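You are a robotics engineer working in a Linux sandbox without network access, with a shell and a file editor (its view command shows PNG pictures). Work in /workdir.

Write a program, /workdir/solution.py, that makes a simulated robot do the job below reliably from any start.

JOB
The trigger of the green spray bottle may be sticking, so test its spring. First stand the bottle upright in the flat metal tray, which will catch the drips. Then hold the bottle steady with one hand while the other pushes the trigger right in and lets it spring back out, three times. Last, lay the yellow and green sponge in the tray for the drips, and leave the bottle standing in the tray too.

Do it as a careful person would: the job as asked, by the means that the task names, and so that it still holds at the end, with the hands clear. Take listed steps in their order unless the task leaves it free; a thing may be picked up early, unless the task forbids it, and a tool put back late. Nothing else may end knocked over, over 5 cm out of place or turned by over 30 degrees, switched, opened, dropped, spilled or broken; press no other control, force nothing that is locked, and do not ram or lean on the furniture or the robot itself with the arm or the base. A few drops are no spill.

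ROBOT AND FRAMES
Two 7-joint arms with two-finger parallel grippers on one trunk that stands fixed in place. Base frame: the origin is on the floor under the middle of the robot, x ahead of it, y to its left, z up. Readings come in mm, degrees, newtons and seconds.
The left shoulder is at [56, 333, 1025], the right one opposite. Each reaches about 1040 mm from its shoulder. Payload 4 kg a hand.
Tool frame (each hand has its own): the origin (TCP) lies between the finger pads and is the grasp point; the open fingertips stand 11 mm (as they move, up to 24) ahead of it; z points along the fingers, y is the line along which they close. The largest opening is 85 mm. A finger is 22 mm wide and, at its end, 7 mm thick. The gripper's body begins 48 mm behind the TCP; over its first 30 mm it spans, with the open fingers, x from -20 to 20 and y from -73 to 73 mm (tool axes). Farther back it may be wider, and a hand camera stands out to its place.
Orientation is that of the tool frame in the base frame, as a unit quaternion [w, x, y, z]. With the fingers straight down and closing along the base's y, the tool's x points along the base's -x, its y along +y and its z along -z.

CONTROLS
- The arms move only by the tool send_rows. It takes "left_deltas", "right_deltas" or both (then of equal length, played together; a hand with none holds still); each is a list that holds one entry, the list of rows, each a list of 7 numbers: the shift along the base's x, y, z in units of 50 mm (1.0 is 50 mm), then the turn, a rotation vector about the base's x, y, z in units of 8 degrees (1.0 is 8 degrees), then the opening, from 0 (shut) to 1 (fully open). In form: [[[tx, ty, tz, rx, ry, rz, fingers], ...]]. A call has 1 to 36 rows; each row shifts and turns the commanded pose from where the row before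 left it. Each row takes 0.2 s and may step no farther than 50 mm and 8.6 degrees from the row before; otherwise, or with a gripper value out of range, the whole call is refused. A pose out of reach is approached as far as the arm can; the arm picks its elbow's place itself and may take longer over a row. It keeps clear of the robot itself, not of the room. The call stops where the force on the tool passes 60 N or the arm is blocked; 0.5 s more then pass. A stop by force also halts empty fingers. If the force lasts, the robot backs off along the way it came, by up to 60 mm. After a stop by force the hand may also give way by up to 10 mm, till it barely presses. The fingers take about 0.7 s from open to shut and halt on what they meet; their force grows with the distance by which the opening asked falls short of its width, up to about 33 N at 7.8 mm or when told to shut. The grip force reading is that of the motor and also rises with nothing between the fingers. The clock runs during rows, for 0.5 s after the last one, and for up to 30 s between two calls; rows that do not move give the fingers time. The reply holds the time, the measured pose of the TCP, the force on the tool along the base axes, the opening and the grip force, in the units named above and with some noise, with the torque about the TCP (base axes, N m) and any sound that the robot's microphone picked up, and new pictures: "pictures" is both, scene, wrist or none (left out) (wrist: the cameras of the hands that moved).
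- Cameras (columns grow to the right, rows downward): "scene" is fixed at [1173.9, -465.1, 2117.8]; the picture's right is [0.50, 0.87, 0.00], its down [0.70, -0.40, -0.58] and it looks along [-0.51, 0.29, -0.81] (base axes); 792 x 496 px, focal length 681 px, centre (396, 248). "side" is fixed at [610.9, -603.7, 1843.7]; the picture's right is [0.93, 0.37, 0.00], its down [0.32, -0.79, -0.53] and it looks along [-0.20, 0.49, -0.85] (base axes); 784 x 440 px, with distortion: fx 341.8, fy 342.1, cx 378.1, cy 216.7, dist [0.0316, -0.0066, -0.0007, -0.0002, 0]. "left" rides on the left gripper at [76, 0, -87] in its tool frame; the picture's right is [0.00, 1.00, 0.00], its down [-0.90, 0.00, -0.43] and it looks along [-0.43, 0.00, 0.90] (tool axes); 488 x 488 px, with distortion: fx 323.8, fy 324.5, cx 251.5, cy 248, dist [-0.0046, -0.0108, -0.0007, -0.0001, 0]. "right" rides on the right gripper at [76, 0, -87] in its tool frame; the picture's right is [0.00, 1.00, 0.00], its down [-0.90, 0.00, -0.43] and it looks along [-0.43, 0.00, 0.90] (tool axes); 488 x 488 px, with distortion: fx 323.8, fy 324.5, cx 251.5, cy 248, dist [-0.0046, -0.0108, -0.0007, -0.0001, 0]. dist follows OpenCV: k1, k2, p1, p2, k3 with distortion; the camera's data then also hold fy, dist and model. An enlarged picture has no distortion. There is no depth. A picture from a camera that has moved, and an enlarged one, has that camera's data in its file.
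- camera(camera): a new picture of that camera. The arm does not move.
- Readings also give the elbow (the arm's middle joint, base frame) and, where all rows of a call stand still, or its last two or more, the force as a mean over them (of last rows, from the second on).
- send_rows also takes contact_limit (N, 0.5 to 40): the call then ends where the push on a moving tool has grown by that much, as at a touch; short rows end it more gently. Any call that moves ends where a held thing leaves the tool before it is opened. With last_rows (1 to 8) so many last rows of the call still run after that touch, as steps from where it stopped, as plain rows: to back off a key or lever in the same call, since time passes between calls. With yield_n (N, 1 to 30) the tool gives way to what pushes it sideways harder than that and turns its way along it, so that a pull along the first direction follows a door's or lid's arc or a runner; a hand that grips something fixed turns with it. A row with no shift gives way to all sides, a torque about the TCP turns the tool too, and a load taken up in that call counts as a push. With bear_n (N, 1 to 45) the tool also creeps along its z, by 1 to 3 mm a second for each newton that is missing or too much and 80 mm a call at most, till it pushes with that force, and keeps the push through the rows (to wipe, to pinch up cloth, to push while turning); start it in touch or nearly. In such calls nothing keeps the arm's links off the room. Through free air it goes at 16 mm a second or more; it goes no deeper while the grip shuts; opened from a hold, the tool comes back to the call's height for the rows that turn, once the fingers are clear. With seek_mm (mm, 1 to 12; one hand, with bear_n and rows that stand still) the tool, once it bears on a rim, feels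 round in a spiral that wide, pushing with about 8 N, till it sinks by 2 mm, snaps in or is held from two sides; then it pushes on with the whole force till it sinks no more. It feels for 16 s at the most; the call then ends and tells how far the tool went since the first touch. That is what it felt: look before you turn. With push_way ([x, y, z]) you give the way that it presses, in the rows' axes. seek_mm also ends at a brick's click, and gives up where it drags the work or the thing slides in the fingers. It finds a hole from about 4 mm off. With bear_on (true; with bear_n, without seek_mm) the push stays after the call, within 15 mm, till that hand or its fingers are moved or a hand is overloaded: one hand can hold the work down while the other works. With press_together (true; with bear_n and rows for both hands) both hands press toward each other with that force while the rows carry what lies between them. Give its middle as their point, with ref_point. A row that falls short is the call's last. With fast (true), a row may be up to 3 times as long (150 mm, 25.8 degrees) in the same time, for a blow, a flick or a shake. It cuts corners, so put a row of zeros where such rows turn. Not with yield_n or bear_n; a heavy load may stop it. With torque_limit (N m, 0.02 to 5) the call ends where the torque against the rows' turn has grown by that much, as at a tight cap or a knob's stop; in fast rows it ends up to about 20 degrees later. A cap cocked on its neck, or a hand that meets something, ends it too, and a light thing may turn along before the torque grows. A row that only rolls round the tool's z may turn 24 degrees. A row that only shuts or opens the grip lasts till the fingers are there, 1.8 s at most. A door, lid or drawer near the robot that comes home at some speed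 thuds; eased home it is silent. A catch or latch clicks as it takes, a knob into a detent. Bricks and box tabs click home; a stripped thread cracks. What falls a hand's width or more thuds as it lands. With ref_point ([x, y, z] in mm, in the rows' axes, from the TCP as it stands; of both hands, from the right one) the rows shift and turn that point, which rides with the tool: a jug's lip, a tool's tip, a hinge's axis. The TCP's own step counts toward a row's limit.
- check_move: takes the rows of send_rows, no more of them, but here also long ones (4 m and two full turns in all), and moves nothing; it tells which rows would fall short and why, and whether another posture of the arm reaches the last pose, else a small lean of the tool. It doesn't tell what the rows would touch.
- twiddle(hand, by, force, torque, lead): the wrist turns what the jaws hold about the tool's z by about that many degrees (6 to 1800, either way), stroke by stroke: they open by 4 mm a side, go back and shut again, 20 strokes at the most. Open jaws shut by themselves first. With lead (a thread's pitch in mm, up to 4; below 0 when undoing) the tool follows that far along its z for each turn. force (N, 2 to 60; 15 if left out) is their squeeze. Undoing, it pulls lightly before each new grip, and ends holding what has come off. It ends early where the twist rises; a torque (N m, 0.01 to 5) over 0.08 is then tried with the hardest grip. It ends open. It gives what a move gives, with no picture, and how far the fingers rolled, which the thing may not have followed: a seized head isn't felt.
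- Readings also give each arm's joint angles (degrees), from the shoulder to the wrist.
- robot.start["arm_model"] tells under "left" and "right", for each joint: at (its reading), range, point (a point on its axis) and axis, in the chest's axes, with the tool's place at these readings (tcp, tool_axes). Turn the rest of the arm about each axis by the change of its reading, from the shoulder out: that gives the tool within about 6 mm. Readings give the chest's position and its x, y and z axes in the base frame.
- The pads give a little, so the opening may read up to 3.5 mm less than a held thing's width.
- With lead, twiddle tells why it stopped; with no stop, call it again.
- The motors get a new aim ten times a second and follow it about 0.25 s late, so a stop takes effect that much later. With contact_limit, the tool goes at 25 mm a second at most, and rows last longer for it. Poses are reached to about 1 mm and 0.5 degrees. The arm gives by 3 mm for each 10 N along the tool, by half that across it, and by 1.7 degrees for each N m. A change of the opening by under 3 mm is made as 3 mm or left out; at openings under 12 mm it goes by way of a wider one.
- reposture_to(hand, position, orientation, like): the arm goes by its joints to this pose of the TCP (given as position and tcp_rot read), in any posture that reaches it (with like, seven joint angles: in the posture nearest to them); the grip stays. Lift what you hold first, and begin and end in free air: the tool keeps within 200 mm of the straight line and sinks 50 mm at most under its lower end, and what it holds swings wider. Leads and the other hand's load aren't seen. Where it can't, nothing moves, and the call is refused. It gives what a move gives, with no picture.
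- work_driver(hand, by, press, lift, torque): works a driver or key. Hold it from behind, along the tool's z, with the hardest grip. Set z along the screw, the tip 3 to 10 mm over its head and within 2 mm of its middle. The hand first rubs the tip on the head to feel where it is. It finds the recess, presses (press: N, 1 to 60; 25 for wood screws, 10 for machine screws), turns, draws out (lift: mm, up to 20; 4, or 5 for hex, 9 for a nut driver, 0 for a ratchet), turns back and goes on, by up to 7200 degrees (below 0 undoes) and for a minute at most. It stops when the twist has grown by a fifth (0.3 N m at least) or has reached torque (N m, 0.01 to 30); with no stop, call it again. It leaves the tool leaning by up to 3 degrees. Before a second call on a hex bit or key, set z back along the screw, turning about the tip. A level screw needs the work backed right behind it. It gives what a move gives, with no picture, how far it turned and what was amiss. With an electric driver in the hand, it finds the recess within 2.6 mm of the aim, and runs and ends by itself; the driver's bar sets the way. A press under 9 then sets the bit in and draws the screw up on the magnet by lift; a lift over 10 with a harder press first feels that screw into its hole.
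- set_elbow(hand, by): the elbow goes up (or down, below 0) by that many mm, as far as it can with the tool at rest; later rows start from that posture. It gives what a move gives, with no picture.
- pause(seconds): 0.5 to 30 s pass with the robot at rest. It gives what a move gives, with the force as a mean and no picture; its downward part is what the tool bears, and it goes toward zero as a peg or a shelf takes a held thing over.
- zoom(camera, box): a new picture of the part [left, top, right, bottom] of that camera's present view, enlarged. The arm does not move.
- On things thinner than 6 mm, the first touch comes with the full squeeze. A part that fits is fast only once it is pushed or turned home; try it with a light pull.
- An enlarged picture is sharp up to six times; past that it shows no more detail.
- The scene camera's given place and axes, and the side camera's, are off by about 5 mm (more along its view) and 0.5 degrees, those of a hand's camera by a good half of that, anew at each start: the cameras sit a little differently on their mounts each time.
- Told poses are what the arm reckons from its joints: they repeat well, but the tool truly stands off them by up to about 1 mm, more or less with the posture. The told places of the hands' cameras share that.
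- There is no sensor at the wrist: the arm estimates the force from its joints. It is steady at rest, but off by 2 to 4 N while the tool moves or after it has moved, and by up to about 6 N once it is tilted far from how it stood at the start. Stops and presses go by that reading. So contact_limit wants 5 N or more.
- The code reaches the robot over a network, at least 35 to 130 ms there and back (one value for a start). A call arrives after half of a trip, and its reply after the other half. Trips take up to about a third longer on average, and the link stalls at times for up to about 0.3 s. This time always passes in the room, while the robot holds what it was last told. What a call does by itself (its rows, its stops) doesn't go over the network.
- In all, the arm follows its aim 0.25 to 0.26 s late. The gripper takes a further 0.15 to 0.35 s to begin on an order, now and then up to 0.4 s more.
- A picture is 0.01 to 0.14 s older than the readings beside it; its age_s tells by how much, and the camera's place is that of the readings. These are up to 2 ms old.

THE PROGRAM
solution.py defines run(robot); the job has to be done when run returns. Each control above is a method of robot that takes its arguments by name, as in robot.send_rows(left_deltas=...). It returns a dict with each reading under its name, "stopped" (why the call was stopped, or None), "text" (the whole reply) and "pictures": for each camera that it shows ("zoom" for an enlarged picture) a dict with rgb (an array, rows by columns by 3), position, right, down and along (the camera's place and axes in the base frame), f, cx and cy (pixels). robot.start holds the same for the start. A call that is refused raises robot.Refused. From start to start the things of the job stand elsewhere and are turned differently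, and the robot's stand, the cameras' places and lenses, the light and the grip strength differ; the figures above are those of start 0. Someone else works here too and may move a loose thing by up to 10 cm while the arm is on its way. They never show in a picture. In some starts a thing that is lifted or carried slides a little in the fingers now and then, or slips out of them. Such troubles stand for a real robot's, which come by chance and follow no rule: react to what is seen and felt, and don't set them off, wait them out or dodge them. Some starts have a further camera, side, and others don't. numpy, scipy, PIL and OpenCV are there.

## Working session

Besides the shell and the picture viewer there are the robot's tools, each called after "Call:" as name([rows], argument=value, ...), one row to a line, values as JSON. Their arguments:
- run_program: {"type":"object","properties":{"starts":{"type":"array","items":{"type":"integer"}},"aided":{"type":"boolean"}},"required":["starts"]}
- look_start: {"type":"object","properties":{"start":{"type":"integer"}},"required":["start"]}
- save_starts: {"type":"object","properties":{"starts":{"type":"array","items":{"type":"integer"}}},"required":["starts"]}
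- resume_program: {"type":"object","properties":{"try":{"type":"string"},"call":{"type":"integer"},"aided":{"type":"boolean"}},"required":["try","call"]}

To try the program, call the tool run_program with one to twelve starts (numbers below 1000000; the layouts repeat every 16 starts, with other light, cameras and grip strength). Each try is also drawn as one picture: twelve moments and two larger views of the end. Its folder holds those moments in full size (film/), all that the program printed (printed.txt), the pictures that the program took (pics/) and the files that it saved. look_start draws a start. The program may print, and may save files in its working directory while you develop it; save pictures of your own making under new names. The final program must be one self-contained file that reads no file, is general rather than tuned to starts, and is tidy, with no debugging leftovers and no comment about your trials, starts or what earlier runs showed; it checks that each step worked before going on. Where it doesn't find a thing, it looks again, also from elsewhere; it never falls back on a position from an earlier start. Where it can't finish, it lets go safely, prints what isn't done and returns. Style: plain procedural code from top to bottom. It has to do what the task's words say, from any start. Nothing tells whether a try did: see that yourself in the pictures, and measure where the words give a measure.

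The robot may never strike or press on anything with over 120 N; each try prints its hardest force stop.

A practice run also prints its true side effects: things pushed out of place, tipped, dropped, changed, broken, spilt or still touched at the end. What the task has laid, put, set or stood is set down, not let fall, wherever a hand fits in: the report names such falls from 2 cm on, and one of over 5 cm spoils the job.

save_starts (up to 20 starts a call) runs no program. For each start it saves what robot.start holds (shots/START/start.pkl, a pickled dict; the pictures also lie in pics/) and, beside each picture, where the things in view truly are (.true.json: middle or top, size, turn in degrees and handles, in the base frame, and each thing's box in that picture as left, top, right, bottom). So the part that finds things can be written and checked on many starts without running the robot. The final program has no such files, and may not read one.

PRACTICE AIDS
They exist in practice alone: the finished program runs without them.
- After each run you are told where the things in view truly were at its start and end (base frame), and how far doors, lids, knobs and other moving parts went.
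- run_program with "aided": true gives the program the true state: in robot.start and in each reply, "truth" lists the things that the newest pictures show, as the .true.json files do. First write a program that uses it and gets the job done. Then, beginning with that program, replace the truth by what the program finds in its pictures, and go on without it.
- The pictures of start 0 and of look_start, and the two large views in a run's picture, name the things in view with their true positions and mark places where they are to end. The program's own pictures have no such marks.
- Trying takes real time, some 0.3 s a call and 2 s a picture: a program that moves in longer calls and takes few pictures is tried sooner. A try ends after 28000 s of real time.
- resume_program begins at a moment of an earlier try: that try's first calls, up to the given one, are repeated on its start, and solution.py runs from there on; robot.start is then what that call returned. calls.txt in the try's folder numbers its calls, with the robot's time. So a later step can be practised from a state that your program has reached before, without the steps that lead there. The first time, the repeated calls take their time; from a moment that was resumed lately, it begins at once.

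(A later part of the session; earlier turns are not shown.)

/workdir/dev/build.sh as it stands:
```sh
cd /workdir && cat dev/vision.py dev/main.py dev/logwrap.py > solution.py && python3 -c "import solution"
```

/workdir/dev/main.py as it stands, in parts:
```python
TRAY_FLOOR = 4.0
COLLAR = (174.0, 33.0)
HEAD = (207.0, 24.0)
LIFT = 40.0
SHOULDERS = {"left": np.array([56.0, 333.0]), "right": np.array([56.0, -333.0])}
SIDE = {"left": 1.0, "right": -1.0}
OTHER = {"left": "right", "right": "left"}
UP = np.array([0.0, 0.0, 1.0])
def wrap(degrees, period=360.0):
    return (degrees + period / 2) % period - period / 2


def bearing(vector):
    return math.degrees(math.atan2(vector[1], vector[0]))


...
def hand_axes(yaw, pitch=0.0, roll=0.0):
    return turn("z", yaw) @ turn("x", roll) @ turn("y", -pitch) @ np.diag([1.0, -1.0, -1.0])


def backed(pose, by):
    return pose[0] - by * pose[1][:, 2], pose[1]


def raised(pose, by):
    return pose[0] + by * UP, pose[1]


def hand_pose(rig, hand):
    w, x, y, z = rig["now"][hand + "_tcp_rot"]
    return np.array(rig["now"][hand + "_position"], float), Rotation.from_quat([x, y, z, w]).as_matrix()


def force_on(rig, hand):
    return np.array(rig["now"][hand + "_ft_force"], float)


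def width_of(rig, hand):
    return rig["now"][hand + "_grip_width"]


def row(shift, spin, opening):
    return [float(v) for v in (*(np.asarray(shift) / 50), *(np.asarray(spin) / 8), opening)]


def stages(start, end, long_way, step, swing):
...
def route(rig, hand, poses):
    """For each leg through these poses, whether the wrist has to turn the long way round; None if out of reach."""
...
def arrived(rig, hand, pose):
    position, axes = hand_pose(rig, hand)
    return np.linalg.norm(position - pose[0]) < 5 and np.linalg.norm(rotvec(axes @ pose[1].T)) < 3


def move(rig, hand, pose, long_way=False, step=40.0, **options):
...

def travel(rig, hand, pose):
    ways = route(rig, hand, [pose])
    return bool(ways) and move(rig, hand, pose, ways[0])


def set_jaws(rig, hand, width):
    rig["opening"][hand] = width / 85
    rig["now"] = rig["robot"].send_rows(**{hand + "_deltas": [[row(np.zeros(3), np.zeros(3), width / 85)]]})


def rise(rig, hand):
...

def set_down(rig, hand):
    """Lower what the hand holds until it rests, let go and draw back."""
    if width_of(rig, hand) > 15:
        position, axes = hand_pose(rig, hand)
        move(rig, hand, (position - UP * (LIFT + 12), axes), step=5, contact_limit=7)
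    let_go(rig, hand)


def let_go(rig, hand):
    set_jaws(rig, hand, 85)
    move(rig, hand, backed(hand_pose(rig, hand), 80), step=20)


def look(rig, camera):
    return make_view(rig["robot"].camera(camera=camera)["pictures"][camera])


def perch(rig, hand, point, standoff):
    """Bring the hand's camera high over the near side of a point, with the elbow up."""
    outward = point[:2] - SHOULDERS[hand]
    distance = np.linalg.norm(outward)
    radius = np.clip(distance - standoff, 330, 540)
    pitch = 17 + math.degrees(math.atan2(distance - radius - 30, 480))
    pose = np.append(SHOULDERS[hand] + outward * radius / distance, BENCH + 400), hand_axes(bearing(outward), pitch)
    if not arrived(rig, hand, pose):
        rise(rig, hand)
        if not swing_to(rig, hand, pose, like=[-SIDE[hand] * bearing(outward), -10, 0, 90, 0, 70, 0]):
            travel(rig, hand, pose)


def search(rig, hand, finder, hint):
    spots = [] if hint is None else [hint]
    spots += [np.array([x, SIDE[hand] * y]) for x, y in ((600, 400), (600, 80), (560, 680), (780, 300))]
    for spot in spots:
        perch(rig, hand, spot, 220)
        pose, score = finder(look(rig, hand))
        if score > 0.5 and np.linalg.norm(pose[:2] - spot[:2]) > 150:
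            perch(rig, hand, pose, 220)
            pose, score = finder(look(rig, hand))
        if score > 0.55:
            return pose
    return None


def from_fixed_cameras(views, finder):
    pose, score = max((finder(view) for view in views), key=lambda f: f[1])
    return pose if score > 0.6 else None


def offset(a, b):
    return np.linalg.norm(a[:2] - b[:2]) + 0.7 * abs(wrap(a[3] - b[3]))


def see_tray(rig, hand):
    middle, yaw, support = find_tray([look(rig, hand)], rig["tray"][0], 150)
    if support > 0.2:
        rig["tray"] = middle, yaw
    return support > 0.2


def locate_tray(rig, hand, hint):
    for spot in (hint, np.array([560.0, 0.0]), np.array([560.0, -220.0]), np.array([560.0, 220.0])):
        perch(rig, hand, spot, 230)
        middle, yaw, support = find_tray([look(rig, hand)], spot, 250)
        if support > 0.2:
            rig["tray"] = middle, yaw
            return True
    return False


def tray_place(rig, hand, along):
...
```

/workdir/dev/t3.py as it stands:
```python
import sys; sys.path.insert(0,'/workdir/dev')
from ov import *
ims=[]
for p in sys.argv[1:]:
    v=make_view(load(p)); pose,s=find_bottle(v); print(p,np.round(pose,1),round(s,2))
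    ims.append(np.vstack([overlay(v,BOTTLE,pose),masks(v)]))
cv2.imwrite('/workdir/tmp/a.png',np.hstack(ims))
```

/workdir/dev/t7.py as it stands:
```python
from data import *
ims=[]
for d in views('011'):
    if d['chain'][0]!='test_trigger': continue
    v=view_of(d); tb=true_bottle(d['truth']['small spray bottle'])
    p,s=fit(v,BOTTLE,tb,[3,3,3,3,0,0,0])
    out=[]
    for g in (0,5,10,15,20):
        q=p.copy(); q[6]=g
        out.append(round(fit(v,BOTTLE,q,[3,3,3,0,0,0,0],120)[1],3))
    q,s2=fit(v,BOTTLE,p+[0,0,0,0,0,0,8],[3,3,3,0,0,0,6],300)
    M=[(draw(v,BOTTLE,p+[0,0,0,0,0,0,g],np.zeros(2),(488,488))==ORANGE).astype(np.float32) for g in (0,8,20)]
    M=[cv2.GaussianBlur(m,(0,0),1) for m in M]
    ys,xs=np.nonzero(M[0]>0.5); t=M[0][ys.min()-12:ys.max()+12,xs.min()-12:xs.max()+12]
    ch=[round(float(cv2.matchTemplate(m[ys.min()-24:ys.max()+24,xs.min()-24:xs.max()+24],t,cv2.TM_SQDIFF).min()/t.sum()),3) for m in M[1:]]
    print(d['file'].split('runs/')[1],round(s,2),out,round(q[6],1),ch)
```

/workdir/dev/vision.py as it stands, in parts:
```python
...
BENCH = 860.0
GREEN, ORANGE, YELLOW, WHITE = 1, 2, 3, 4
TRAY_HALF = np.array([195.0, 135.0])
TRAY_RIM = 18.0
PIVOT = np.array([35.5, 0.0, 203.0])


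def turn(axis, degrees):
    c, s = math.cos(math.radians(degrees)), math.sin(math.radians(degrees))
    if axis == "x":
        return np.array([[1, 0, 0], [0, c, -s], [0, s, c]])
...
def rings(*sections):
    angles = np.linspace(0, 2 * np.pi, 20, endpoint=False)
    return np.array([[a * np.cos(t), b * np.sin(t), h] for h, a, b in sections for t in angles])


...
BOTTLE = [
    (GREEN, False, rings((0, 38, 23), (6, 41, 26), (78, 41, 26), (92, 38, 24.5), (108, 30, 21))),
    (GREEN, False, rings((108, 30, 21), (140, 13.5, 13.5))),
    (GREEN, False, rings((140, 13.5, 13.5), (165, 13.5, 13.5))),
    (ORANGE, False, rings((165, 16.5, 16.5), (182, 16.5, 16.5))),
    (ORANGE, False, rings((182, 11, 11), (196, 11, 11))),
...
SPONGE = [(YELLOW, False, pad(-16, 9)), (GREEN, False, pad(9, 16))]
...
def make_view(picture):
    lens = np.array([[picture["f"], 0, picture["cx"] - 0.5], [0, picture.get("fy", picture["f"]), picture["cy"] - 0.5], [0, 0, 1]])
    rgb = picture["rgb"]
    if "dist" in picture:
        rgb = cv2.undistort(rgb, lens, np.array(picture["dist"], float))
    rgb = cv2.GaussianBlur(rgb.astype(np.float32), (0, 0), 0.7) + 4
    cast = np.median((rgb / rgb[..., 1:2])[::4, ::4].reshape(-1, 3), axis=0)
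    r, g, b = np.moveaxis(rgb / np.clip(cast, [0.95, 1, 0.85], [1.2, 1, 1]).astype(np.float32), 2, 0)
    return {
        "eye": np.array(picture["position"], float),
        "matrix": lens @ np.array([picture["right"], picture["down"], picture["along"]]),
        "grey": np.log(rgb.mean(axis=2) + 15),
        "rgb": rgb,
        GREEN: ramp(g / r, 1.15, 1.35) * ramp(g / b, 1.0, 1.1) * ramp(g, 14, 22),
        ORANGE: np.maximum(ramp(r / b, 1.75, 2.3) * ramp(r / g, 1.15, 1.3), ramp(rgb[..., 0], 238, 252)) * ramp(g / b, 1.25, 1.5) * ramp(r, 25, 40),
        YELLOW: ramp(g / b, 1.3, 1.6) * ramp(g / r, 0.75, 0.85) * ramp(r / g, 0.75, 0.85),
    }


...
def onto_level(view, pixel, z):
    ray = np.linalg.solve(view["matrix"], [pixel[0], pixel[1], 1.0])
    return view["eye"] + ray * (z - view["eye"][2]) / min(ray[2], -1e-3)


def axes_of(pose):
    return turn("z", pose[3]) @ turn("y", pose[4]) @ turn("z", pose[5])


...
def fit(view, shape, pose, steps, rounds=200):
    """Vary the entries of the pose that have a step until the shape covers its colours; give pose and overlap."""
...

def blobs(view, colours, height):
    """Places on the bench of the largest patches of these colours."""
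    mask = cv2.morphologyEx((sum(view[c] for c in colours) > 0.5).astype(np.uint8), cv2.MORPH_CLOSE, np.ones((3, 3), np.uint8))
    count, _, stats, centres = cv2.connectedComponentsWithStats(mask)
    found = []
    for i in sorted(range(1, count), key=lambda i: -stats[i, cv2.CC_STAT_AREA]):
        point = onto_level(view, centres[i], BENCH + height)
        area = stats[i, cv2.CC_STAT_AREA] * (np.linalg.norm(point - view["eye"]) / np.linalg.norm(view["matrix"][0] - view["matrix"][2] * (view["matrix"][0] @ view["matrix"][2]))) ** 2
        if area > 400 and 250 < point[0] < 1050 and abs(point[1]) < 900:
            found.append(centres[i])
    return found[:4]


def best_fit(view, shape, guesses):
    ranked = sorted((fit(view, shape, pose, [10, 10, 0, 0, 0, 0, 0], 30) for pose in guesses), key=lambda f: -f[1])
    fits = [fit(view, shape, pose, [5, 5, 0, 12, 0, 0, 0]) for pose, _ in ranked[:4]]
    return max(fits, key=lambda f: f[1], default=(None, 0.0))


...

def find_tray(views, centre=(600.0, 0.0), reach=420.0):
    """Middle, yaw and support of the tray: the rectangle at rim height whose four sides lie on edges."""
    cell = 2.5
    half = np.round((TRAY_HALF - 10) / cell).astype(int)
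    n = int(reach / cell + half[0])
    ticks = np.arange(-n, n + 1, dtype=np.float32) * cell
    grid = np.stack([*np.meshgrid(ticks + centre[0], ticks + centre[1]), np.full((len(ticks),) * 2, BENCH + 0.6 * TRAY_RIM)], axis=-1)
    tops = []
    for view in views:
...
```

```bash
cd /workdir && python3 - <<'E'
s=open('dev/vision.py').read()
old=s[s.index('def best_fit('):s.index('def find_tray(')]
new='''def best_fit(view, shape, guesses, steps):
    ranked = sorted((fit(view, shape, pose, [10, 10, 0, 0, 0, 0, 0], 30) for pose in guesses), key=lambda f: -f[1])
    return max((fit(view, shape, pose, steps, 60 * np.count_nonzero(steps)) for pose, _ in ranked[:4]), key=lambda f: f[1])


def sponge_at(view, pixel):
    x, y, _ = onto_level(view, pixel, BENCH + 32)
    return best_fit(view, SPONGE, [np.array([x, y, BENCH + 16, yaw, 0, 0, 0]) for yaw in range(0, 180, 30)], STANDING)


def bottle_at(view, pixel):
    x, y, _ = onto_level(view, pixel, BENCH + 70)
    upright = best_fit(view, BOTTLE, [np.array([x, y, BENCH, yaw, 0, 0, 0]) for yaw in range(0, 360, 24)], STANDING)
    if upright[1] > 0.75:
        return upright
    middle = onto_level(view, pixel, BENCH + 35)
    guesses = [np.array([*(middle - 65 * turn("z", yaw)[:, 0]), yaw, 90, spin, 0]) for yaw in range(0, 360, 24) for spin in (0, 90, 180, 270)]
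    fallen = best_fit(view, BOTTLE, guesses, LYING)
    return fallen if fallen[1] > upright[1] + 0.15 and abs(fallen[0][4] - 90) < 25 else upright


def find(view, thing_at, rival_at):
    """Pose and overlap of the best green patch for this thing, leaving out those that are plainly the other green thing."""
    best = (None, 0.0)
    for pixel in blobs(view):
        pose, score = thing_at(view, pixel)
        if score > max(best[1], 0.45) and rival_at(view, pixel)[1] < max(score, 0.75):
            best = (pose, score)
    return best


def find_bottle(view):
    return find(view, bottle_at, sponge_at)


def find_sponge(view):
    return find(view, sponge_at, bottle_at)


'''
s=s.replace(old,new)
old=s[s.index('def blobs('):s.index('def best_fit(')]
new='''def blobs(view):
    """Middles of the largest green patches that lie over the bench."""
    mask = cv2.morphologyEx((view[GREEN] > 0.5).astype(np.uint8), cv2.MORPH_CLOSE, np.ones((3, 3), np.uint8))
    count, _, stats, centres = cv2.connectedComponentsWithStats(mask)
    found = []
    for i in sorted(range(1, count), key=lambda i: -stats[i, cv2.CC_STAT_AREA]):
        point = onto_level(view, centres[i], BENCH + 40)
        area = stats[i, cv2.CC_STAT_AREA] * (np.linalg.norm(point - view["eye"]) / view["focal"]) ** 2
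        if area > 400 and 250 < point[0] < 1050 and abs(point[1]) < 900:
            found.append(centres[i])
    return found[:4]


'''
s=s.replace(old,new)
s=s.replace('''        "grey": np.log''','''        "focal": picture["f"],
        "grey": np.log''')
s=s.replace('''PIVOT = np.array([35.5, 0.0, 203.0])
''','''PIVOT = np.array([35.5, 0.0, 203.0])

# A thing's pose is [x, y, z, yaw, tilt, spin about its own axis, trigger angle]; these are the steps by which a fit varies it.
STANDING = [5, 5, 0, 8, 0, 0, 0]
LYING = [5, 5, 5, 6, 4, 20, 0]
''')
open('dev/vision.py','w').write(s)

s=open('dev/main.py').read()
head=s[:s.index('def search(')]
body='''def search(rig, hand, finder, hint):
    spots = [np.array([x, SIDE[hand] * y]) for x, y in ((600, 400), (600, 80), (560, 680), (780, 300))]
    for spot in spots if hint is None else [hint] + spots:
        perch(rig, hand, spot)
        pose, score = finder(look(rig, hand))
        if pose is not None and np.linalg.norm(pose[:2] - spot[:2]) > 150:
            perch(rig, hand, pose)
            pose, score = finder(look(rig, hand))
        if score > 0.55:
            return pose
    return None


def locate(rig, finder, fixed_views, likely_hand):
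    """The hand on a thing's side of the bench and the thing's pose, or None for the pose."""
    hint, _ = max((finder(view) for view in fixed_views), key=lambda f: f[1])
    first = likely_hand if hint is None else "left" if hint[1] > 0 else "right"
    for hand in (first, OTHER[first]):
        pose = search(rig, hand, finder, hint if hand == first else None)
        if pose is not None:
            return hand if pose[1] * SIDE[hand] > -150 else OTHER[hand], pose
        perch(rig, hand, np.array([600.0, 400.0 * SIDE[hand]]))
    return first, None


def offset(a, b):
    return np.linalg.norm(a[:2] - b[:2]) + 0.7 * abs(wrap(a[3] - b[3]))


def see_tray(rig, hand, near, reach=150.0):
    middle, yaw, support = find_tray([look(rig, hand)], near, reach)
    if support > 0.2:
        rig["tray"] = middle, yaw
    return support > 0.2


def locate_tray(rig, hand, hint):
    for spot in (hint, np.array([560.0, 0.0]), np.array([560.0, -220.0 * SIDE[hand]]), np.array([560.0, 220.0 * SIDE[hand]])):
        perch(rig, hand, spot)
        if see_tray(rig, hand, spot, 250.0):
            return True
    return False


def tray_axes(rig, hand):
    return turn("z", 90 * SIDE[hand] + wrap(rig["tray"][1] - 90, 180))[:2, :2]


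def tray_place(rig, hand, along):
    """The point this far from the tray's middle toward the end on this hand's side, at an easy reach."""
    middle, axes = rig["tray"][0], tray_axes(rig, hand)
    return middle + axes @ [along, np.clip((540 - middle[0]) * axes[0, 1], -30, 30)]


def depth_in_tray(rig, outline, pose):
    """How far the points of a thing's outline lie inside the tray's outer edge."""
    middle, yaw = rig["tray"]
    points = (outline @ axes_of(pose).T + pose[:3])[:, :2]
    return (TRAY_HALF - np.abs((points - middle) @ turn("z", yaw)[:2, :2])).min(axis=1)


def over_rim(rig, bottle):
    depth = depth_in_tray(rig, BOTTLE_FOOT, bottle)
    return depth.max() > -8 and depth.min() < TRAY_RIM + 8


def stands_in_tray(rig, bottle):
    return bottle[4] == 0 and depth_in_tray(rig, BOTTLE_FOOT, bottle).min() > TRAY_RIM


def bottle_way(rig, hand, bottle, along):
    """Where the bottle has yet to pass: beside the tray, broadside over the rim, and turned to face the other hand."""
    broadside = bottle[3] + wrap(rig["tray"][1] + 90 - bottle[3], 180)
    way = [np.array([*tray_place(rig, hand, at), BENCH, yaw, 0, 0, 0]) for at, yaw in ((250, broadside), (along, broadside), (along, -90 * SIDE[hand]))]
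    if stands_in_tray(rig, bottle):
        return way[2:] if offset(bottle, way[2]) > 30 or abs(wrap(bottle[3] - way[2][3])) > 15 else []
    return way[1:] if offset(bottle, way[0]) < 45 else way


def head_grips(rig, hand, bottle):
    """Grips from above as (turn from the nozzle, lean toward the nozzle, roll, part), the deepest and straightest first."""
    present = bearing(hand_pose(rig, hand)[1][:, 0])
    spins = sorted((0, 180), key=lambda spin: abs(wrap(bottle[3] + spin - present)))
    for part, leans, rolls in ((COLLAR, (0, -18, 12, -36), (0,)), (HEAD, (0, -20, 20, -38, 38), (0, 7, -7))):
        for roll in rolls:
            for lean in leans:
                for spin in spins:
                    yield spin, lean, roll, part


def head_pose(bottle, grip):
    spin, lean, roll, part = grip
    axes = hand_axes(bottle[3], -lean, roll) @ turn("z", spin)
    return bottle[:3] + UP * part[0] - part[2] * axes[:, 2], axes


def holds(rig, hand, part):
    return abs(width_of(rig, hand) - part[1]) < 3.5 and rig["now"][hand + "_grasp_force"] > 10


def beside(hand, pose):
    """A little to the side of a pose, from where the hand's camera sees past the bottle's head."""
    sideways = pose[1][:, 1]
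    return pose[0] + math.copysign(60, (SHOULDERS[hand] - pose[0][:2]) @ sideways[:2]) * sideways, pose[1]


def refit_bottle(rig, hand, bottle):
    """The pose of the bottle if the hand's camera shows it upright, else None."""
    view = look(rig, hand)
    for _ in range(2):
        floor = BENCH + TRAY_FLOOR * (depth_in_tray(rig, BOTTLE_FOOT, bottle).min() > 0)
        pose, score = fit(view, BOTTLE, np.array([*bottle[:2], floor, *bottle[3:]]), STANDING)
        if score > 0.75 or (bottle := find_bottle(view)[0]) is None:
            break
        if bottle[4] != 0:
            return None
    return pose if score > 0.55 else None


def take_head(rig, hand, bottle, way):
    """Close the hand on the bottle so that it can go on along this way; give its pose and the grip, or None."""
    for _ in range(4):
        for grip in head_grips(rig, hand, bottle):
            held = head_pose(bottle, grip)
            onward = [raised(head_pose(place, grip), LIFT) for place in [bottle] + way[:3 if grip[3] == COLLAR else 1]]
            ways = route(rig, hand, [beside(hand, backed(held, 80)), backed(held, 70), held] + (onward if way else []))
            if ways:
                break
        else:
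            return None
        move(rig, hand, beside(hand, backed(held, 80)), ways[0])
        seen = refit_bottle(rig, hand, bottle)
        if seen is None:
            return None
        moved, bottle = offset(seen, bottle), seen
        if moved > 20:
            continue
        held = head_pose(bottle, grip)
        move(rig, hand, backed(held, 70))
        if move(rig, hand, held, step=10, contact_limit=8):
            seen = refit_bottle(rig, hand, bottle)
            if seen is not None and offset(seen, bottle) < 10:
                set_jaws(rig, hand, 0)
                if holds(rig, hand, grip[3]):
                    return bottle, grip
        let_go(rig, hand)
    return None


def held_place(rig, hand, grip):
    position, axes = hand_pose(rig, hand)
    x, y, _ = position + grip[3][2] * axes[:, 2]
    return np.array([x, y, BENCH, bearing(axes[:, 1]) + 90 + grip[0], 0, 0, 0])


def carry(rig, hand, grip, goal):
    """Carry the bottle in short, felt steps. If it slides down or is held up, go no farther than level ground and give False."""
    part, end = grip[3], raised(head_pose(goal, grip), LIFT)
    ways = route(rig, hand, [end])
    rest(rig)
    if not ways:
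        return False
    extra = 0.0
    for stage in stages(hand_pose(rig, hand), end, ways[0], 30, 24):
        stopped = not arrived(rig, hand, raised(stage, extra)) and not move(rig, hand, raised(stage, extra), step=10, contact_limit=5)
        if stopped or not holds(rig, hand, part):
            rest(rig)
        lagging = np.linalg.norm(hand_pose(rig, hand)[0] - raised(stage, extra)[0]) > 45
        slid = not holds(rig, hand, part) or (stopped and part == HEAD)
        if width_of(rig, hand) < 15 or ((extra or slid or lagging) and not over_rim(rig, held_place(rig, hand, grip))):
            return False
        if slid and not extra:
            extra = 26.0
            move(rig, hand, raised(hand_pose(rig, hand), extra), step=10)
    return not extra


def righting(bottle, heading, camera_side):
    """Poses of a hand on the collar of a fallen bottle, from lying to standing and turned to this heading."""
    axis = axes_of(bottle)[:, 2]
    collar = bottle[:3] + COLLAR[0] * axis
    heel = np.append(bottle[:2], BENCH)
    lying = collar + 9 * UP, hand_axes(bottle[3] + camera_side)
    poses = []
    for s in np.linspace(0, 1, 13):
        swing = turn("z", bottle[3] + s * wrap(heading - bottle[3])) @ turn("y", -s * bottle[4]) @ turn("z", -bottle[3])
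        poses.append((heel + swing @ (lying[0] - heel), swing @ lying[1]))
    return poses


def right_bottle(rig, hand, bottle):
    """Take a fallen bottle by the collar, swing it up over its heel and stand it on level ground; give where."""
    outward = bearing(bottle[:2] - SHOULDERS[hand])
    for aside, camera_side in ((a, c) for a in (0, -45, 45, -90, 90) for c in (0, 180)):
        poses = righting(bottle, outward + aside * SIDE[hand], camera_side)
        ways = route(rig, hand, [raised(poses[0], 260), poses[0]] + poses[3::3] + [raised(poses[-1], LIFT)])
        if ways:
            break
    else:
        return bottle
    set_jaws(rig, hand, 54)
    move(rig, hand, raised(poses[0], 260), ways[0])
    move(rig, hand, raised(poses[0], 150))
    seen, score = fit(look(rig, hand), BOTTLE, bottle, LYING, 400)
    if score > 0.6 and offset(seen, bottle) < 30:
        bottle = seen
        poses = righting(bottle, outward + aside * SIDE[hand], camera_side)
        move(rig, hand, raised(poses[0], 80))
        move(rig, hand, poses[0], step=10, contact_limit=7)
        set_jaws(rig, hand, 0)
        for pose in poses[1:]:
            if holds(rig, hand, COLLAR):
                move(rig, hand, pose, step=12)
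    if holds(rig, hand, COLLAR):
        position, axes = raised(hand_pose(rig, hand), 25)
        bottle = np.array([*(position + 9 * axes[:, 2])[:2], BENCH, 0, 0, 0, 0])
        depth = depth_in_tray(rig, np.zeros((1, 3)), bottle)[0]
        level = bottle[:2] if not -55 < depth < 75 else tray_place(rig, hand, 85 if depth > 0 else 255)
        move(rig, hand, (position, axes), step=10)
        move(rig, hand, (position + np.append(level - bottle[:2], 0), axes), step=10)
        lower(rig, hand)
        bottle[:2] = level
    set_jaws(rig, hand, 54)
    move(rig, hand, backed(hand_pose(rig, hand), 100), step=20)
    set_jaws(rig, hand, 85)
    return bottle


def stand_bottle(rig, hand, bottle, along):
    """Stand the bottle in the tray, facing the other hand; give its pose, or None."""
    seen = bottle
    for _ in range(12):
        bottle = search(rig, hand, find_bottle, bottle) if seen is None else seen
        if bottle is None or not locate_tray(rig, OTHER[hand], rig["tray"][0]):
            return None
        seen = None
        if bottle[4] != 0:
            bottle = right_bottle(rig, hand, bottle)
            continue
        way = bottle_way(rig, hand, bottle, along)
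        if not way:
            return bottle
        taken = take_head(rig, hand, bottle, way)
        if taken is None:
            continue
        bottle, grip = taken
        move(rig, hand, raised(head_pose(bottle, grip), BENCH + LIFT - bottle[2]), step=10)
        for _ in range(6 if grip[3] == COLLAR else 1):
            if not way or not carry(rig, hand, grip, way[0]):
                break
            see_tray(rig, OTHER[hand], rig["tray"][0])
            way = bottle_way(rig, hand, way[0], along)
        bottle = held_place(rig, hand, grip)
        lower(rig, hand)
        let_go(rig, hand)
        travel(rig, hand, beside(hand, hand_pose(rig, hand)))
        seen = refit_bottle(rig, hand, bottle)
    return None


def push_rows(holder, way, pushes, braces):
    steps = {OTHER[holder]: pushes, holder: braces}
    return {hand + "_deltas": [[row(step * way, np.zeros(3), 0) for step in steps[hand]]] for hand in steps}


def trigger_angle(rig, pusher, bottle):
    pose, score = fit(look(rig, pusher), BOTTLE, np.array([*bottle[:6], 10]), [3, 3, 3, 0, 0, 0, 6], 300)
    return pose[6] if score > 0.6 else math.nan


def press_trigger(rig, holder, bottle):
    """Push in small steps, the holder bracing against them, until the trigger is at its stop; then draw back."""
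    pusher, way = OTHER[holder], -axes_of(bottle)[:, 0]
    home, start, unloaded = hand_pose(rig, holder)[0], hand_pose(rig, pusher)[0], force_on(rig, pusher)
    pushed = braced = drift = 0.0
    touch, closed, right_in = None, [], False
    for step in [18.0] + [2.5] * 36:
        brace = 0.0 if touch is None else drift
        rig["now"] = rig["robot"].send_rows(**push_rows(holder, way, [step], [-brace]))
        pushed, braced = pushed + step, braced + brace
        drift = (hand_pose(rig, holder)[0] - home) @ way
        closed.append((hand_pose(rig, pusher)[0] - start) @ way - drift)
        force = (unloaded - force_on(rig, pusher)) @ way
        print("  press", round(pushed, 1), round(braced, 1), round(drift, 1), round(closed[-1], 1), round(force, 1), width_of(rig, holder))
        if touch is None and drift > 0.7:
            touch = closed[-1]
        right_in = touch is not None and closed[-1] - touch > 9 and closed[-1] - closed[-3] < 1.5
        if right_in or force > 50 or closed[-1] > 58 or rig["now"]["stopped"]:
            break
    print("angle in", trigger_angle(rig, pusher, bottle))
    rig["now"] = rig["robot"].send_rows(**push_rows(holder, way, [(28 - pushed) / 2] * 2 + [-28], [braced / 2] * 2 + [0]))
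    print("angle out", trigger_angle(rig, pusher, bottle))
    return right_in


def test_trigger(rig, holder, bottle, wanted):
    """Hold the bottle and work its trigger; give the number of full strokes."""
    pusher, strokes = OTHER[holder], 0
    taken = take_head(rig, holder, bottle, [])
    if taken is None:
        return 0
    bottle, grip = taken
    way = -axes_of(bottle)[:, 0]
    camera_side = np.cross(way, UP) * SIDE[holder]
    ready = bottle[:3] + UP * 164 - way * 100, np.column_stack([camera_side, np.cross(way, camera_side), way])
    away = raised(backed(ready, 90), 30)
    if stands_in_tray(rig, bottle):
        set_jaws(rig, pusher, 0)
        if travel(rig, pusher, away) and move(rig, pusher, ready, step=25):
            while strokes < wanted and holds(rig, holder, grip[3]) and press_trigger(rig, holder, bottle):
                strokes += 1
            move(rig, pusher, away)
        set_jaws(rig, pusher, 85)
    let_go(rig, holder)
    return strokes


def sponge_grips(hand, sponge):
    outward = bearing(sponge[:2] - SHOULDERS[hand])
    yaw = outward + wrap(sponge[3] - outward, 180)
    for pitch, roll in ((20, 0), (38, 0), (30, 12), (30, -12), (0, 0), (50, 0), (30, 24), (30, -24)):
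        yield yaw - sponge[3], pitch, roll


def sponge_pose(sponge, grip):
    axes = hand_axes(sponge[3] + grip[0], grip[1], grip[2])
    return sponge[:3] + UP * (8 + 0.5 * abs(grip[2])) - 6 * axes[:, 2], axes


def refit_sponge(rig, hand, sponge):
    view = look(rig, hand)
    pose, score = fit(view, SPONGE, sponge, STANDING)
    if score < 0.75:
        pose, score = max((pose, score), find_sponge(view), key=lambda f: f[1])
    pose[3] = sponge[3] + wrap(pose[3] - sponge[3], 180)
    return pose if score > 0.6 else None


def holds_sponge(rig, hand):
    return rig["now"][hand + "_grasp_force"] > 2.5


def take_sponge(rig, hand, sponge):
    """Close the hand gently on the sponge; give its pose and the grip, or None."""
    for _ in range(4):
        for grip in sponge_grips(hand, sponge):
            held = sponge_pose(sponge, grip)
            ways = route(rig, hand, [raised(backed(held, 140), 100), backed(held, 140), backed(held, 55), held])
            if ways:
                break
        else:
            return None
        move(rig, hand, raised(backed(held, 140), 100), ways[0])
        for distance in (140, 55):
            move(rig, hand, backed(sponge_pose(sponge, grip), distance))
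            seen = refit_sponge(rig, hand, sponge)
            if seen is None:
                return None
            moved, sponge = offset(seen, sponge), seen
            if moved > 20:
                break
        else:
            held = sponge_pose(sponge, grip)
            move(rig, hand, backed(held, 50))
            move(rig, hand, held, step=10, contact_limit=7)
            set_jaws(rig, hand, 44)
            if holds_sponge(rig, hand):
                return sponge, grip
            let_go(rig, hand)
    return None


def carry_sponge(rig, hand, sponge, grip, bottle):
    """Carry the sponge to the free end of the tray and put it down; give where it should lie."""
    move(rig, hand, raised(sponge_pose(sponge, grip), LIFT), step=12)
    for _ in range(4):
        view = look(rig, OTHER[hand])
        see_tray(rig, OTHER[hand], rig["tray"][0])
        seen, score = find_bottle(view)
        bottle = seen if score > 0.6 else bottle
        along = (bottle[:2] - rig["tray"][0]) @ tray_axes(rig, hand)[:, 0] + 160
        goal = np.array([*tray_place(rig, hand, np.clip(along, 60, 125)), BENCH + 16, -grip[0], 0, 0, 0])
        above = raised(sponge_pose(goal, grip), LIFT)
        if not holds_sponge(rig, hand) or np.linalg.norm(hand_pose(rig, hand)[0] - above[0]) < 20 or not travel(rig, hand, above, step=20):
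            break
    position, axes = hand_pose(rig, hand)
    if holds_sponge(rig, hand):
        move(rig, hand, (position - UP * (LIFT - TRAY_FLOOR), axes), step=5, contact_limit=7)
    let_go(rig, hand)
    return position


def lay_sponge(rig, hand, sponge, bottle):
    for _ in range(8):
        if sponge is None or not locate_tray(rig, OTHER[hand], rig["tray"][0]):
            return False
        if depth_in_tray(rig, SPONGE[0][2], sponge).min() > TRAY_RIM:
            return True
        taken = take_sponge(rig, hand, sponge)
        sponge = search(rig, hand, find_sponge, sponge if taken is None else carry_sponge(rig, hand, *taken, bottle))
    return False


def do_job(rig):
    """Give what isn't done, or None."""
    pictures = rig["robot"].start["pictures"]
    fixed_views = [make_view(pictures[camera]) for camera in ("scene", "side") if camera in pictures]
    for hand in SIDE:
        rise(rig, hand)
    holder, bottle = locate(rig, find_bottle, fixed_views, "left")
    if bottle is None:
        return "all of the job, as the bottle wasn't found"
    tray, _, _ = find_tray(fixed_views)
    if not locate_tray(rig, OTHER[holder], np.array([560.0, 0.0]) if tray is None else tray):
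        return "all of the job, as the tray wasn't found"

    strokes = 0
    for _ in range(4):
        bottle = stand_bottle(rig, holder, bottle, 85)
        if bottle is None:
            return "standing the bottle in the tray, the test of its trigger and laying the sponge"
        strokes += test_trigger(rig, holder, bottle, 3 - strokes)
        if strokes == 3:
            break
        bottle = search(rig, holder, find_bottle, bottle)
    else:
        return f"the test of the trigger ({strokes} of 3 strokes made) and laying the sponge"

    perch(rig, holder, rig["tray"][0])
    carrier, sponge = locate(rig, find_sponge, fixed_views, OTHER[holder])
    if carrier == holder and sponge is not None:
        bottle = stand_bottle(rig, holder, search(rig, holder, find_bottle, bottle), -45)
    if bottle is None or not lay_sponge(rig, carrier, sponge, bottle):
        return "laying the sponge in the tray"
    bottle = search(rig, holder, find_bottle, bottle)
    if bottle is None or not stands_in_tray(rig, bottle) and stand_bottle(rig, holder, bottle, 85) is None:
        return "leaving the bottle standing in the tray"
    return None


def run(robot):
    rig = {"robot": robot, "now": robot.start, "opening": {"left": 1.0, "right": 1.0}}
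    try:
        undone = do_job(rig)
    except robot.Refused as refusal:
        undone = f"the rest of the job, as the robot refused a move ({refusal})"
    for hand in SIDE:
        if rig["opening"][hand] < 1:
            lower(rig, hand)
            let_go(rig, hand)
        rise(rig, hand)
    print("The job is done." if undone is None else f"Not done: {undone}.")
'''
head=head.replace('''COLLAR = (174.0, 33.0)
HEAD = (207.0, 24.0)
''','''BOTTLE_FOOT = rings((0, 41, 26), (0, 20, 13))
# Where the bottle is gripped: height over its foot, width, and how far the fingers' middle stays behind it.
COLLAR = (174.0, 33.0, 13.0)
HEAD = (207.0, 24.0, 3.0)
''')
head=head.replace('''def travel(rig, hand, pose):
    ways = route(rig, hand, [pose])
    return bool(ways) and move(rig, hand, pose, ways[0])
''','''def travel(rig, hand, pose, **options):
    ways = route(rig, hand, [pose])
    return bool(ways) and move(rig, hand, pose, ways[0], **options)


def rest(rig):
    rig["now"] = rig["robot"].pause(seconds=0.7)
''')
old=head[head.index('def set_down('):head.index('def let_go(')]
head=head.replace(old,'''def lower(rig, hand):
    """Lower what the hand holds, if anything, until it rests."""
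    if width_of(rig, hand) > 15:
        move(rig, hand, raised(hand_pose(rig, hand), -LIFT - 12), step=5, contact_limit=7)


''')
head=head.replace("def perch(rig, hand, point, standoff):","def perch(rig, hand, point):").replace("distance - standoff","distance - 225")
open('dev/main.py','w').write(head+body)
E
sh dev/build.sh; cd dev; sed -i "s/if d\['chain'\]\[0\]!='test_trigger'/if d['chain'][0]!='trigger_angle'/" t7.py; cat t1.py; time python3 t3.py ../runs/009_start0/pics/*_left.png 2>&1 | head -3; ls ../runs/009_start0/pics | grep left.png | tr '\n' ' '
```

```text
import sys,time,pickle; sys.path.insert(0,'/workdir/dev')
from ov import *
np.set_printoptions(precision=0,suppress=True,linewidth=170)
w=lambda a,m=360:(a+m/2)%m-m/2
for s in range(int(sys.argv[1]),int(sys.argv[2])):
    d=pickle.load(open(f'/workdir/shots/{s}/start.pkl','rb'))
    t={x['name']:x for c in ('side','scene') for x in json.load(open(f'/workdir/shots/{s}/pics/000_{c}.true.json'))['things']}
    out=f'{s}'
    for cam in ('scene','side'):
        v=make_view(d['pictures'][cam]); t0=time.time()
        p,sc=find_bottle(v); tb=true_bottle(t['small spray bottle']); t1=time.time()
        out+=f' | B {np.linalg.norm(p[:2]-tb[:2]):.0f} {w(p[3]-tb[3]):.0f} {sc:.2f}' if p is not None else ' | B none'
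        p,sc=find_sponge(v); t2=time.time()
        out+=f' S {np.linalg.norm(p[:2]-t["sponge"]["centre"][:2]):.0f} {sc:.2f}' if p is not None else ' S none'
        c,yaw,sc=find_tray([v]); t3=time.time()
        out+=f' T {np.linalg.norm(c-t["drying tray"]["centre"][:2]):.0f} {w(yaw-t["drying tray"]["yaw"],180):.0f} {sc:.2f}'
    print(out,f'[{t1-t0:.1f} {t2-t1:.1f} {t3-t2:.1f}]',flush=True)
Traceback (most recent call last):
  File "/workdir/dev/t3.py", line 5, in <module>
    v=make_view(load(p)); pose,s=find_bottle(v); print(p,np.round(pose,1),round(s,2))
000_left.png 007_left.png 012_left.png 021_left.png 025_left.png 040_left.png 042_left.png 044_left.png 047_left.png 055_left.png 060_left.png 063_left.png 065_left.png 068_left.png 076_left.png 081_left.png 083_left.png 086_left.png 088_left.png 098_left.png 103_left.png 105_left.png 107_left.png 110_left.png 118_left.png 
real	0m0.435s
user	0m0.562s
sys	0m0.056s
```

```bash
cd /workdir && cat dev/vision.py
```

```text
import math

import cv2
import numpy as np
from scipy.optimize import minimize
from scipy.spatial.transform import Rotation

BENCH = 860.0
GREEN, ORANGE, YELLOW, WHITE = 1, 2, 3, 4
TRAY_HALF = np.array([195.0, 135.0])
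TRAY_RIM = 18.0
PIVOT = np.array([35.5, 0.0, 203.0])

# A thing's pose is [x, y, z, yaw, tilt, spin about its own axis, trigger angle]; these are the steps by which a fit varies it.
STANDING = [5, 5, 0, 8, 0, 0, 0]
LYING = [5, 5, 5, 6, 4, 20, 0]


def turn(axis, degrees):
    c, s = math.cos(math.radians(degrees)), math.sin(math.radians(degrees))
    if axis == "x":
        return np.array([[1, 0, 0], [0, c, -s], [0, s, c]])
    if axis == "y":
        return np.array([[c, 0, s], [0, 1, 0], [-s, 0, c]])
    return np.array([[c, -s, 0], [s, c, 0], [0, 0, 1]])


def rings(*sections):
    angles = np.linspace(0, 2 * np.pi, 20, endpoint=False)
    return np.array([[a * np.cos(t), b * np.sin(t), h] for h, a, b in sections for t in angles])


def slab(half_width, *outline):
    return np.array([[u, v, h] for u, h in outline for v in (-half_width, half_width)], float)


BOTTLE = [
    (GREEN, False, rings((0, 38, 23), (6, 41, 26), (78, 41, 26), (92, 38, 24.5), (108, 30, 21))),
    (GREEN, False, rings((108, 30, 21), (140, 13.5, 13.5))),
    (GREEN, False, rings((140, 13.5, 13.5), (165, 13.5, 13.5))),
    (ORANGE, False, rings((165, 16.5, 16.5), (182, 16.5, 16.5))),
    (ORANGE, False, rings((182, 11, 11), (196, 11, 11))),
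    (ORANGE, True, slab(6, (41, 202), (46.5, 178), (39.5, 179), (33, 200))),
    (ORANGE, True, slab(6, (46.5, 178), (44.5, 158), (40, 158), (39.5, 179))),
    (WHITE, False, slab(12, (43, 225), (43, 205.5), (11, 196), (11, 224))),
    (WHITE, False, slab(12, (11, 196), (-17, 196), (-24, 222), (11, 224))),
    (WHITE, False, slab(12, (-17, 196), (-35, 184), (-39, 189), (-32, 215), (-24, 222))),
    (ORANGE, False, slab(7.5, (43, 209.5), (57.5, 209.5), (57.5, 223), (43, 223))),
]


def pad(low, high):
    outline = [(45, 25), (43.5, 28.5), (40, 30)]
    return np.array([[x * i, y * j, h] for x, y in outline for i in (-1, 1) for j in (-1, 1) for h in (low, high)], float)


SPONGE = [(YELLOW, False, pad(-16, 9)), (GREEN, False, pad(9, 16))]


def ramp(x, low, high):
    return np.clip((x - low) / (high - low), 0, 1)


def make_view(picture):
    lens = np.array([[picture["f"], 0, picture["cx"] - 0.5], [0, picture.get("fy", picture["f"]), picture["cy"] - 0.5], [0, 0, 1]])
    rgb = picture["rgb"]
    if "dist" in picture:
        rgb = cv2.undistort(rgb, lens, np.array(picture["dist"], float))
    rgb = cv2.GaussianBlur(rgb.astype(np.float32), (0, 0), 0.7) + 4
    cast = np.median((rgb / rgb[..., 1:2])[::4, ::4].reshape(-1, 3), axis=0)
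    r, g, b = np.moveaxis(rgb / np.clip(cast, [0.95, 1, 0.85], [1.2, 1, 1]).astype(np.float32), 2, 0)
    return {
        "eye": np.array(picture["position"], float),
        "matrix": lens @ np.array([picture["right"], picture["down"], picture["along"]]),
        "focal": picture["f"],
        "grey": np.log(rgb.mean(axis=2) + 15),
        "rgb": rgb,
        GREEN: ramp(g / r, 1.15, 1.35) * ramp(g / b, 1.0, 1.1) * ramp(g, 14, 22),
        ORANGE: np.maximum(ramp(r / b, 1.75, 2.3) * ramp(r / g, 1.15, 1.3), ramp(rgb[..., 0], 238, 252)) * ramp(g / b, 1.25, 1.5) * ramp(r, 25, 40),
        YELLOW: ramp(g / b, 1.3, 1.6) * ramp(g / r, 0.75, 0.85) * ramp(r / g, 0.75, 0.85),
    }


def project(view, points):
    q = (points - view["eye"]) @ view["matrix"].T
    return q[..., :2] / np.maximum(q[..., 2:], 1.0)


def onto_level(view, pixel, z):
    ray = np.linalg.solve(view["matrix"], [pixel[0], pixel[1], 1.0])
    return view["eye"] + ray * (z - view["eye"][2]) / min(ray[2], -1e-3)


def axes_of(pose):
    return turn("z", pose[3]) @ turn("y", pose[4]) @ turn("z", pose[5])


def placed(shape, pose):
    axes, swing = axes_of(pose), turn("y", pose[6])
    return [(colour, ((points - PIVOT) @ swing.T + PIVOT if hinged else points) @ axes.T + pose[:3]) for colour, hinged, points in shape]


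def draw(view, shape, pose, corner, size):
    canvas = np.zeros(size, np.uint8)
    parts = sorted(placed(shape, pose), key=lambda part: -np.linalg.norm(part[1].mean(axis=0) - view["eye"]))
    for colour, points in parts:
        pixels = np.clip(project(view, points) - corner, -4000, 4000)
        cv2.fillConvexPoly(canvas, cv2.convexHull((pixels * 16).astype(np.int32)), colour, shift=4)
    return canvas


def fit(view, shape, pose, steps, rounds=200):
    """Vary the entries of the pose that have a step until the shape covers its colours; give pose and overlap."""
    pixels = project(view, np.vstack([points for _, points in placed(shape, pose)]))
    margin = 6 + 0.2 * np.ptp(pixels, axis=0).max()
    low = np.maximum(pixels.min(axis=0) - margin, 0).astype(int)
    high = np.minimum(pixels.max(axis=0) + margin, view["grey"].shape[::-1]).astype(int)
    if (high - low).min() < 8:
        return pose, 0.0
    window = np.s_[low[1]:high[1], low[0]:high[0]]
    size = view["grey"][window].shape
    masks = {c: view[c][window] for c in {part[0] for part in shape} - {WHITE}}
    areas = {c: float(mask.sum()) + 10 for c, mask in masks.items()}
    first = draw(view, shape, pose, low, size)
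    weights = {c: math.sqrt(max(areas[c], (first == c).sum())) for c in masks}
    basis = np.diag(np.array(steps, float))[np.flatnonzero(steps)]

    def misfit(x):
        canvas = draw(view, shape, pose + x @ basis, low, size)
        total = 0.0
        for c, mask in masks.items():
            covered = mask[canvas == c]
            hit = float(covered.sum())
            total += weights[c] * hit / (areas[c] + 0.6 * (covered.size - hit))
        return -total / sum(weights.values())

    x = np.zeros(len(basis))
    for span in (1.0, -0.4):
        simplex = x + np.vstack([np.zeros(len(x)), span * np.eye(len(x))])
        x = minimize(misfit, x, method="Nelder-Mead", options={"initial_simplex": simplex, "maxfev": rounds // 2, "xatol": 0.02, "fatol": 1e-3}).x
    return pose + x @ basis, -misfit(x)


def blobs(view):
    """Middles of the largest green patches that lie over the bench."""
    mask = cv2.morphologyEx((view[GREEN] > 0.5).astype(np.uint8), cv2.MORPH_CLOSE, np.ones((3, 3), np.uint8))
    count, _, stats, centres = cv2.connectedComponentsWithStats(mask)
    found = []
    for i in sorted(range(1, count), key=lambda i: -stats[i, cv2.CC_STAT_AREA]):
        point = onto_level(view, centres[i], BENCH + 40)
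        area = stats[i, cv2.CC_STAT_AREA] * (np.linalg.norm(point - view["eye"]) / view["focal"]) ** 2
        if area > 400 and 250 < point[0] < 1050 and abs(point[1]) < 900:
            found.append(centres[i])
    return found[:4]


def best_fit(view, shape, guesses, steps):
    ranked = sorted((fit(view, shape, pose, [10, 10, 0, 0, 0, 0, 0], 30) for pose in guesses), key=lambda f: -f[1])
    return max((fit(view, shape, pose, steps, 60 * np.count_nonzero(steps)) for pose, _ in ranked[:4]), key=lambda f: f[1])


def sponge_at(view, pixel):
    x, y, _ = onto_level(view, pixel, BENCH + 32)
    return best_fit(view, SPONGE, [np.array([x, y, BENCH + 16, yaw, 0, 0, 0]) for yaw in range(0, 180, 30)], STANDING)


def bottle_at(view, pixel):
    x, y, _ = onto_level(view, pixel, BENCH + 70)
    upright = best_fit(view, BOTTLE, [np.array([x, y, BENCH, yaw, 0, 0, 0]) for yaw in range(0, 360, 24)], STANDING)
    if upright[1] > 0.75:
        return upright
    middle = onto_level(view, pixel, BENCH + 35)
    guesses = [np.array([*(middle - 65 * turn("z", yaw)[:, 0]), yaw, 90, spin, 0]) for yaw in range(0, 360, 24) for spin in (0, 90, 180, 270)]
    fallen = best_fit(view, BOTTLE, guesses, LYING)
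    return fallen if fallen[1] > upright[1] + 0.15 and abs(fallen[0][4] - 90) < 25 else upright


def find(view, thing_at, rival_at):
    """Pose and overlap of the best green patch for this thing, leaving out those that are plainly the other green thing."""
    best = (None, 0.0)
    for pixel in blobs(view):
        pose, score = thing_at(view, pixel)
        if score > max(best[1], 0.45) and rival_at(view, pixel)[1] < max(score, 0.75):
            best = (pose, score)
    return best


def find_bottle(view):
    return find(view, bottle_at, sponge_at)


def find_sponge(view):
    return find(view, sponge_at, bottle_at)


def find_tray(views, centre=(600.0, 0.0), reach=420.0):
    """Middle, yaw and support of the tray: the rectangle at rim height whose four sides lie on edges."""
    cell = 2.5
    half = np.round((TRAY_HALF - 10) / cell).astype(int)
    n = int(reach / cell + half[0])
    ticks = np.arange(-n, n + 1, dtype=np.float32) * cell
    grid = np.stack([*np.meshgrid(ticks + centre[0], ticks + centre[1]), np.full((len(ticks),) * 2, BENCH + 0.6 * TRAY_RIM)], axis=-1)
    tops = []
    for view in views:
        pixels = project(view, grid).astype(np.float32)
        tops.append(cv2.remap(view["grey"], pixels[..., 0], pixels[..., 1], cv2.INTER_LINEAR, borderValue=np.nan))
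    best = (None, 0.0, 0.0)
    for yaw in np.arange(0.0, 180.0, 2.0):
        spin = cv2.getRotationMatrix2D((n, n), yaw, 1.0)
        edges, seen = np.zeros((2, *grid.shape[:2]), np.float32), np.zeros(grid.shape[:2], np.float32)
        for top in tops:
            top = cv2.warpAffine(top, spin, top.shape, borderValue=np.nan)
            dx, dy = np.abs(cv2.Sobel(top, cv2.CV_32F, 1, 0)), np.abs(cv2.Sobel(top, cv2.CV_32F, 0, 1))
            inside = np.isfinite(dx + dy)
            edges += np.where(inside, [ramp(dx - 2 * dy, 0.1, 0.6), ramp(dy - 2 * dx, 0.1, 0.6)], 0)
            seen += inside
        edges = (edges + 0.05) / (seen + 0.3)
        ends = cv2.blur(edges[0], (9, 2 * half[1] - 12))
        sides = cv2.blur(edges[1], (2 * half[0] - 12, 9))
        clutter = cv2.blur(edges[0] + edges[1], tuple(2 * half - 20))
        four = [np.roll(ends, half[0], 1), np.roll(ends, -half[0], 1), np.roll(sides, half[1], 0), np.roll(sides, -half[1], 0)]
        score = (np.abs(np.prod(four, axis=0)) ** 0.25 - clutter)[half[0]:-half[0], half[0]:-half[0]]
        _, value, _, at = cv2.minMaxLoc(score)
        if value > best[2]:
            best = (np.array(centre) + turn("z", yaw)[:2, :2] @ (np.array(at) + half[0] - n) * cell, yaw, value)
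    return best
```

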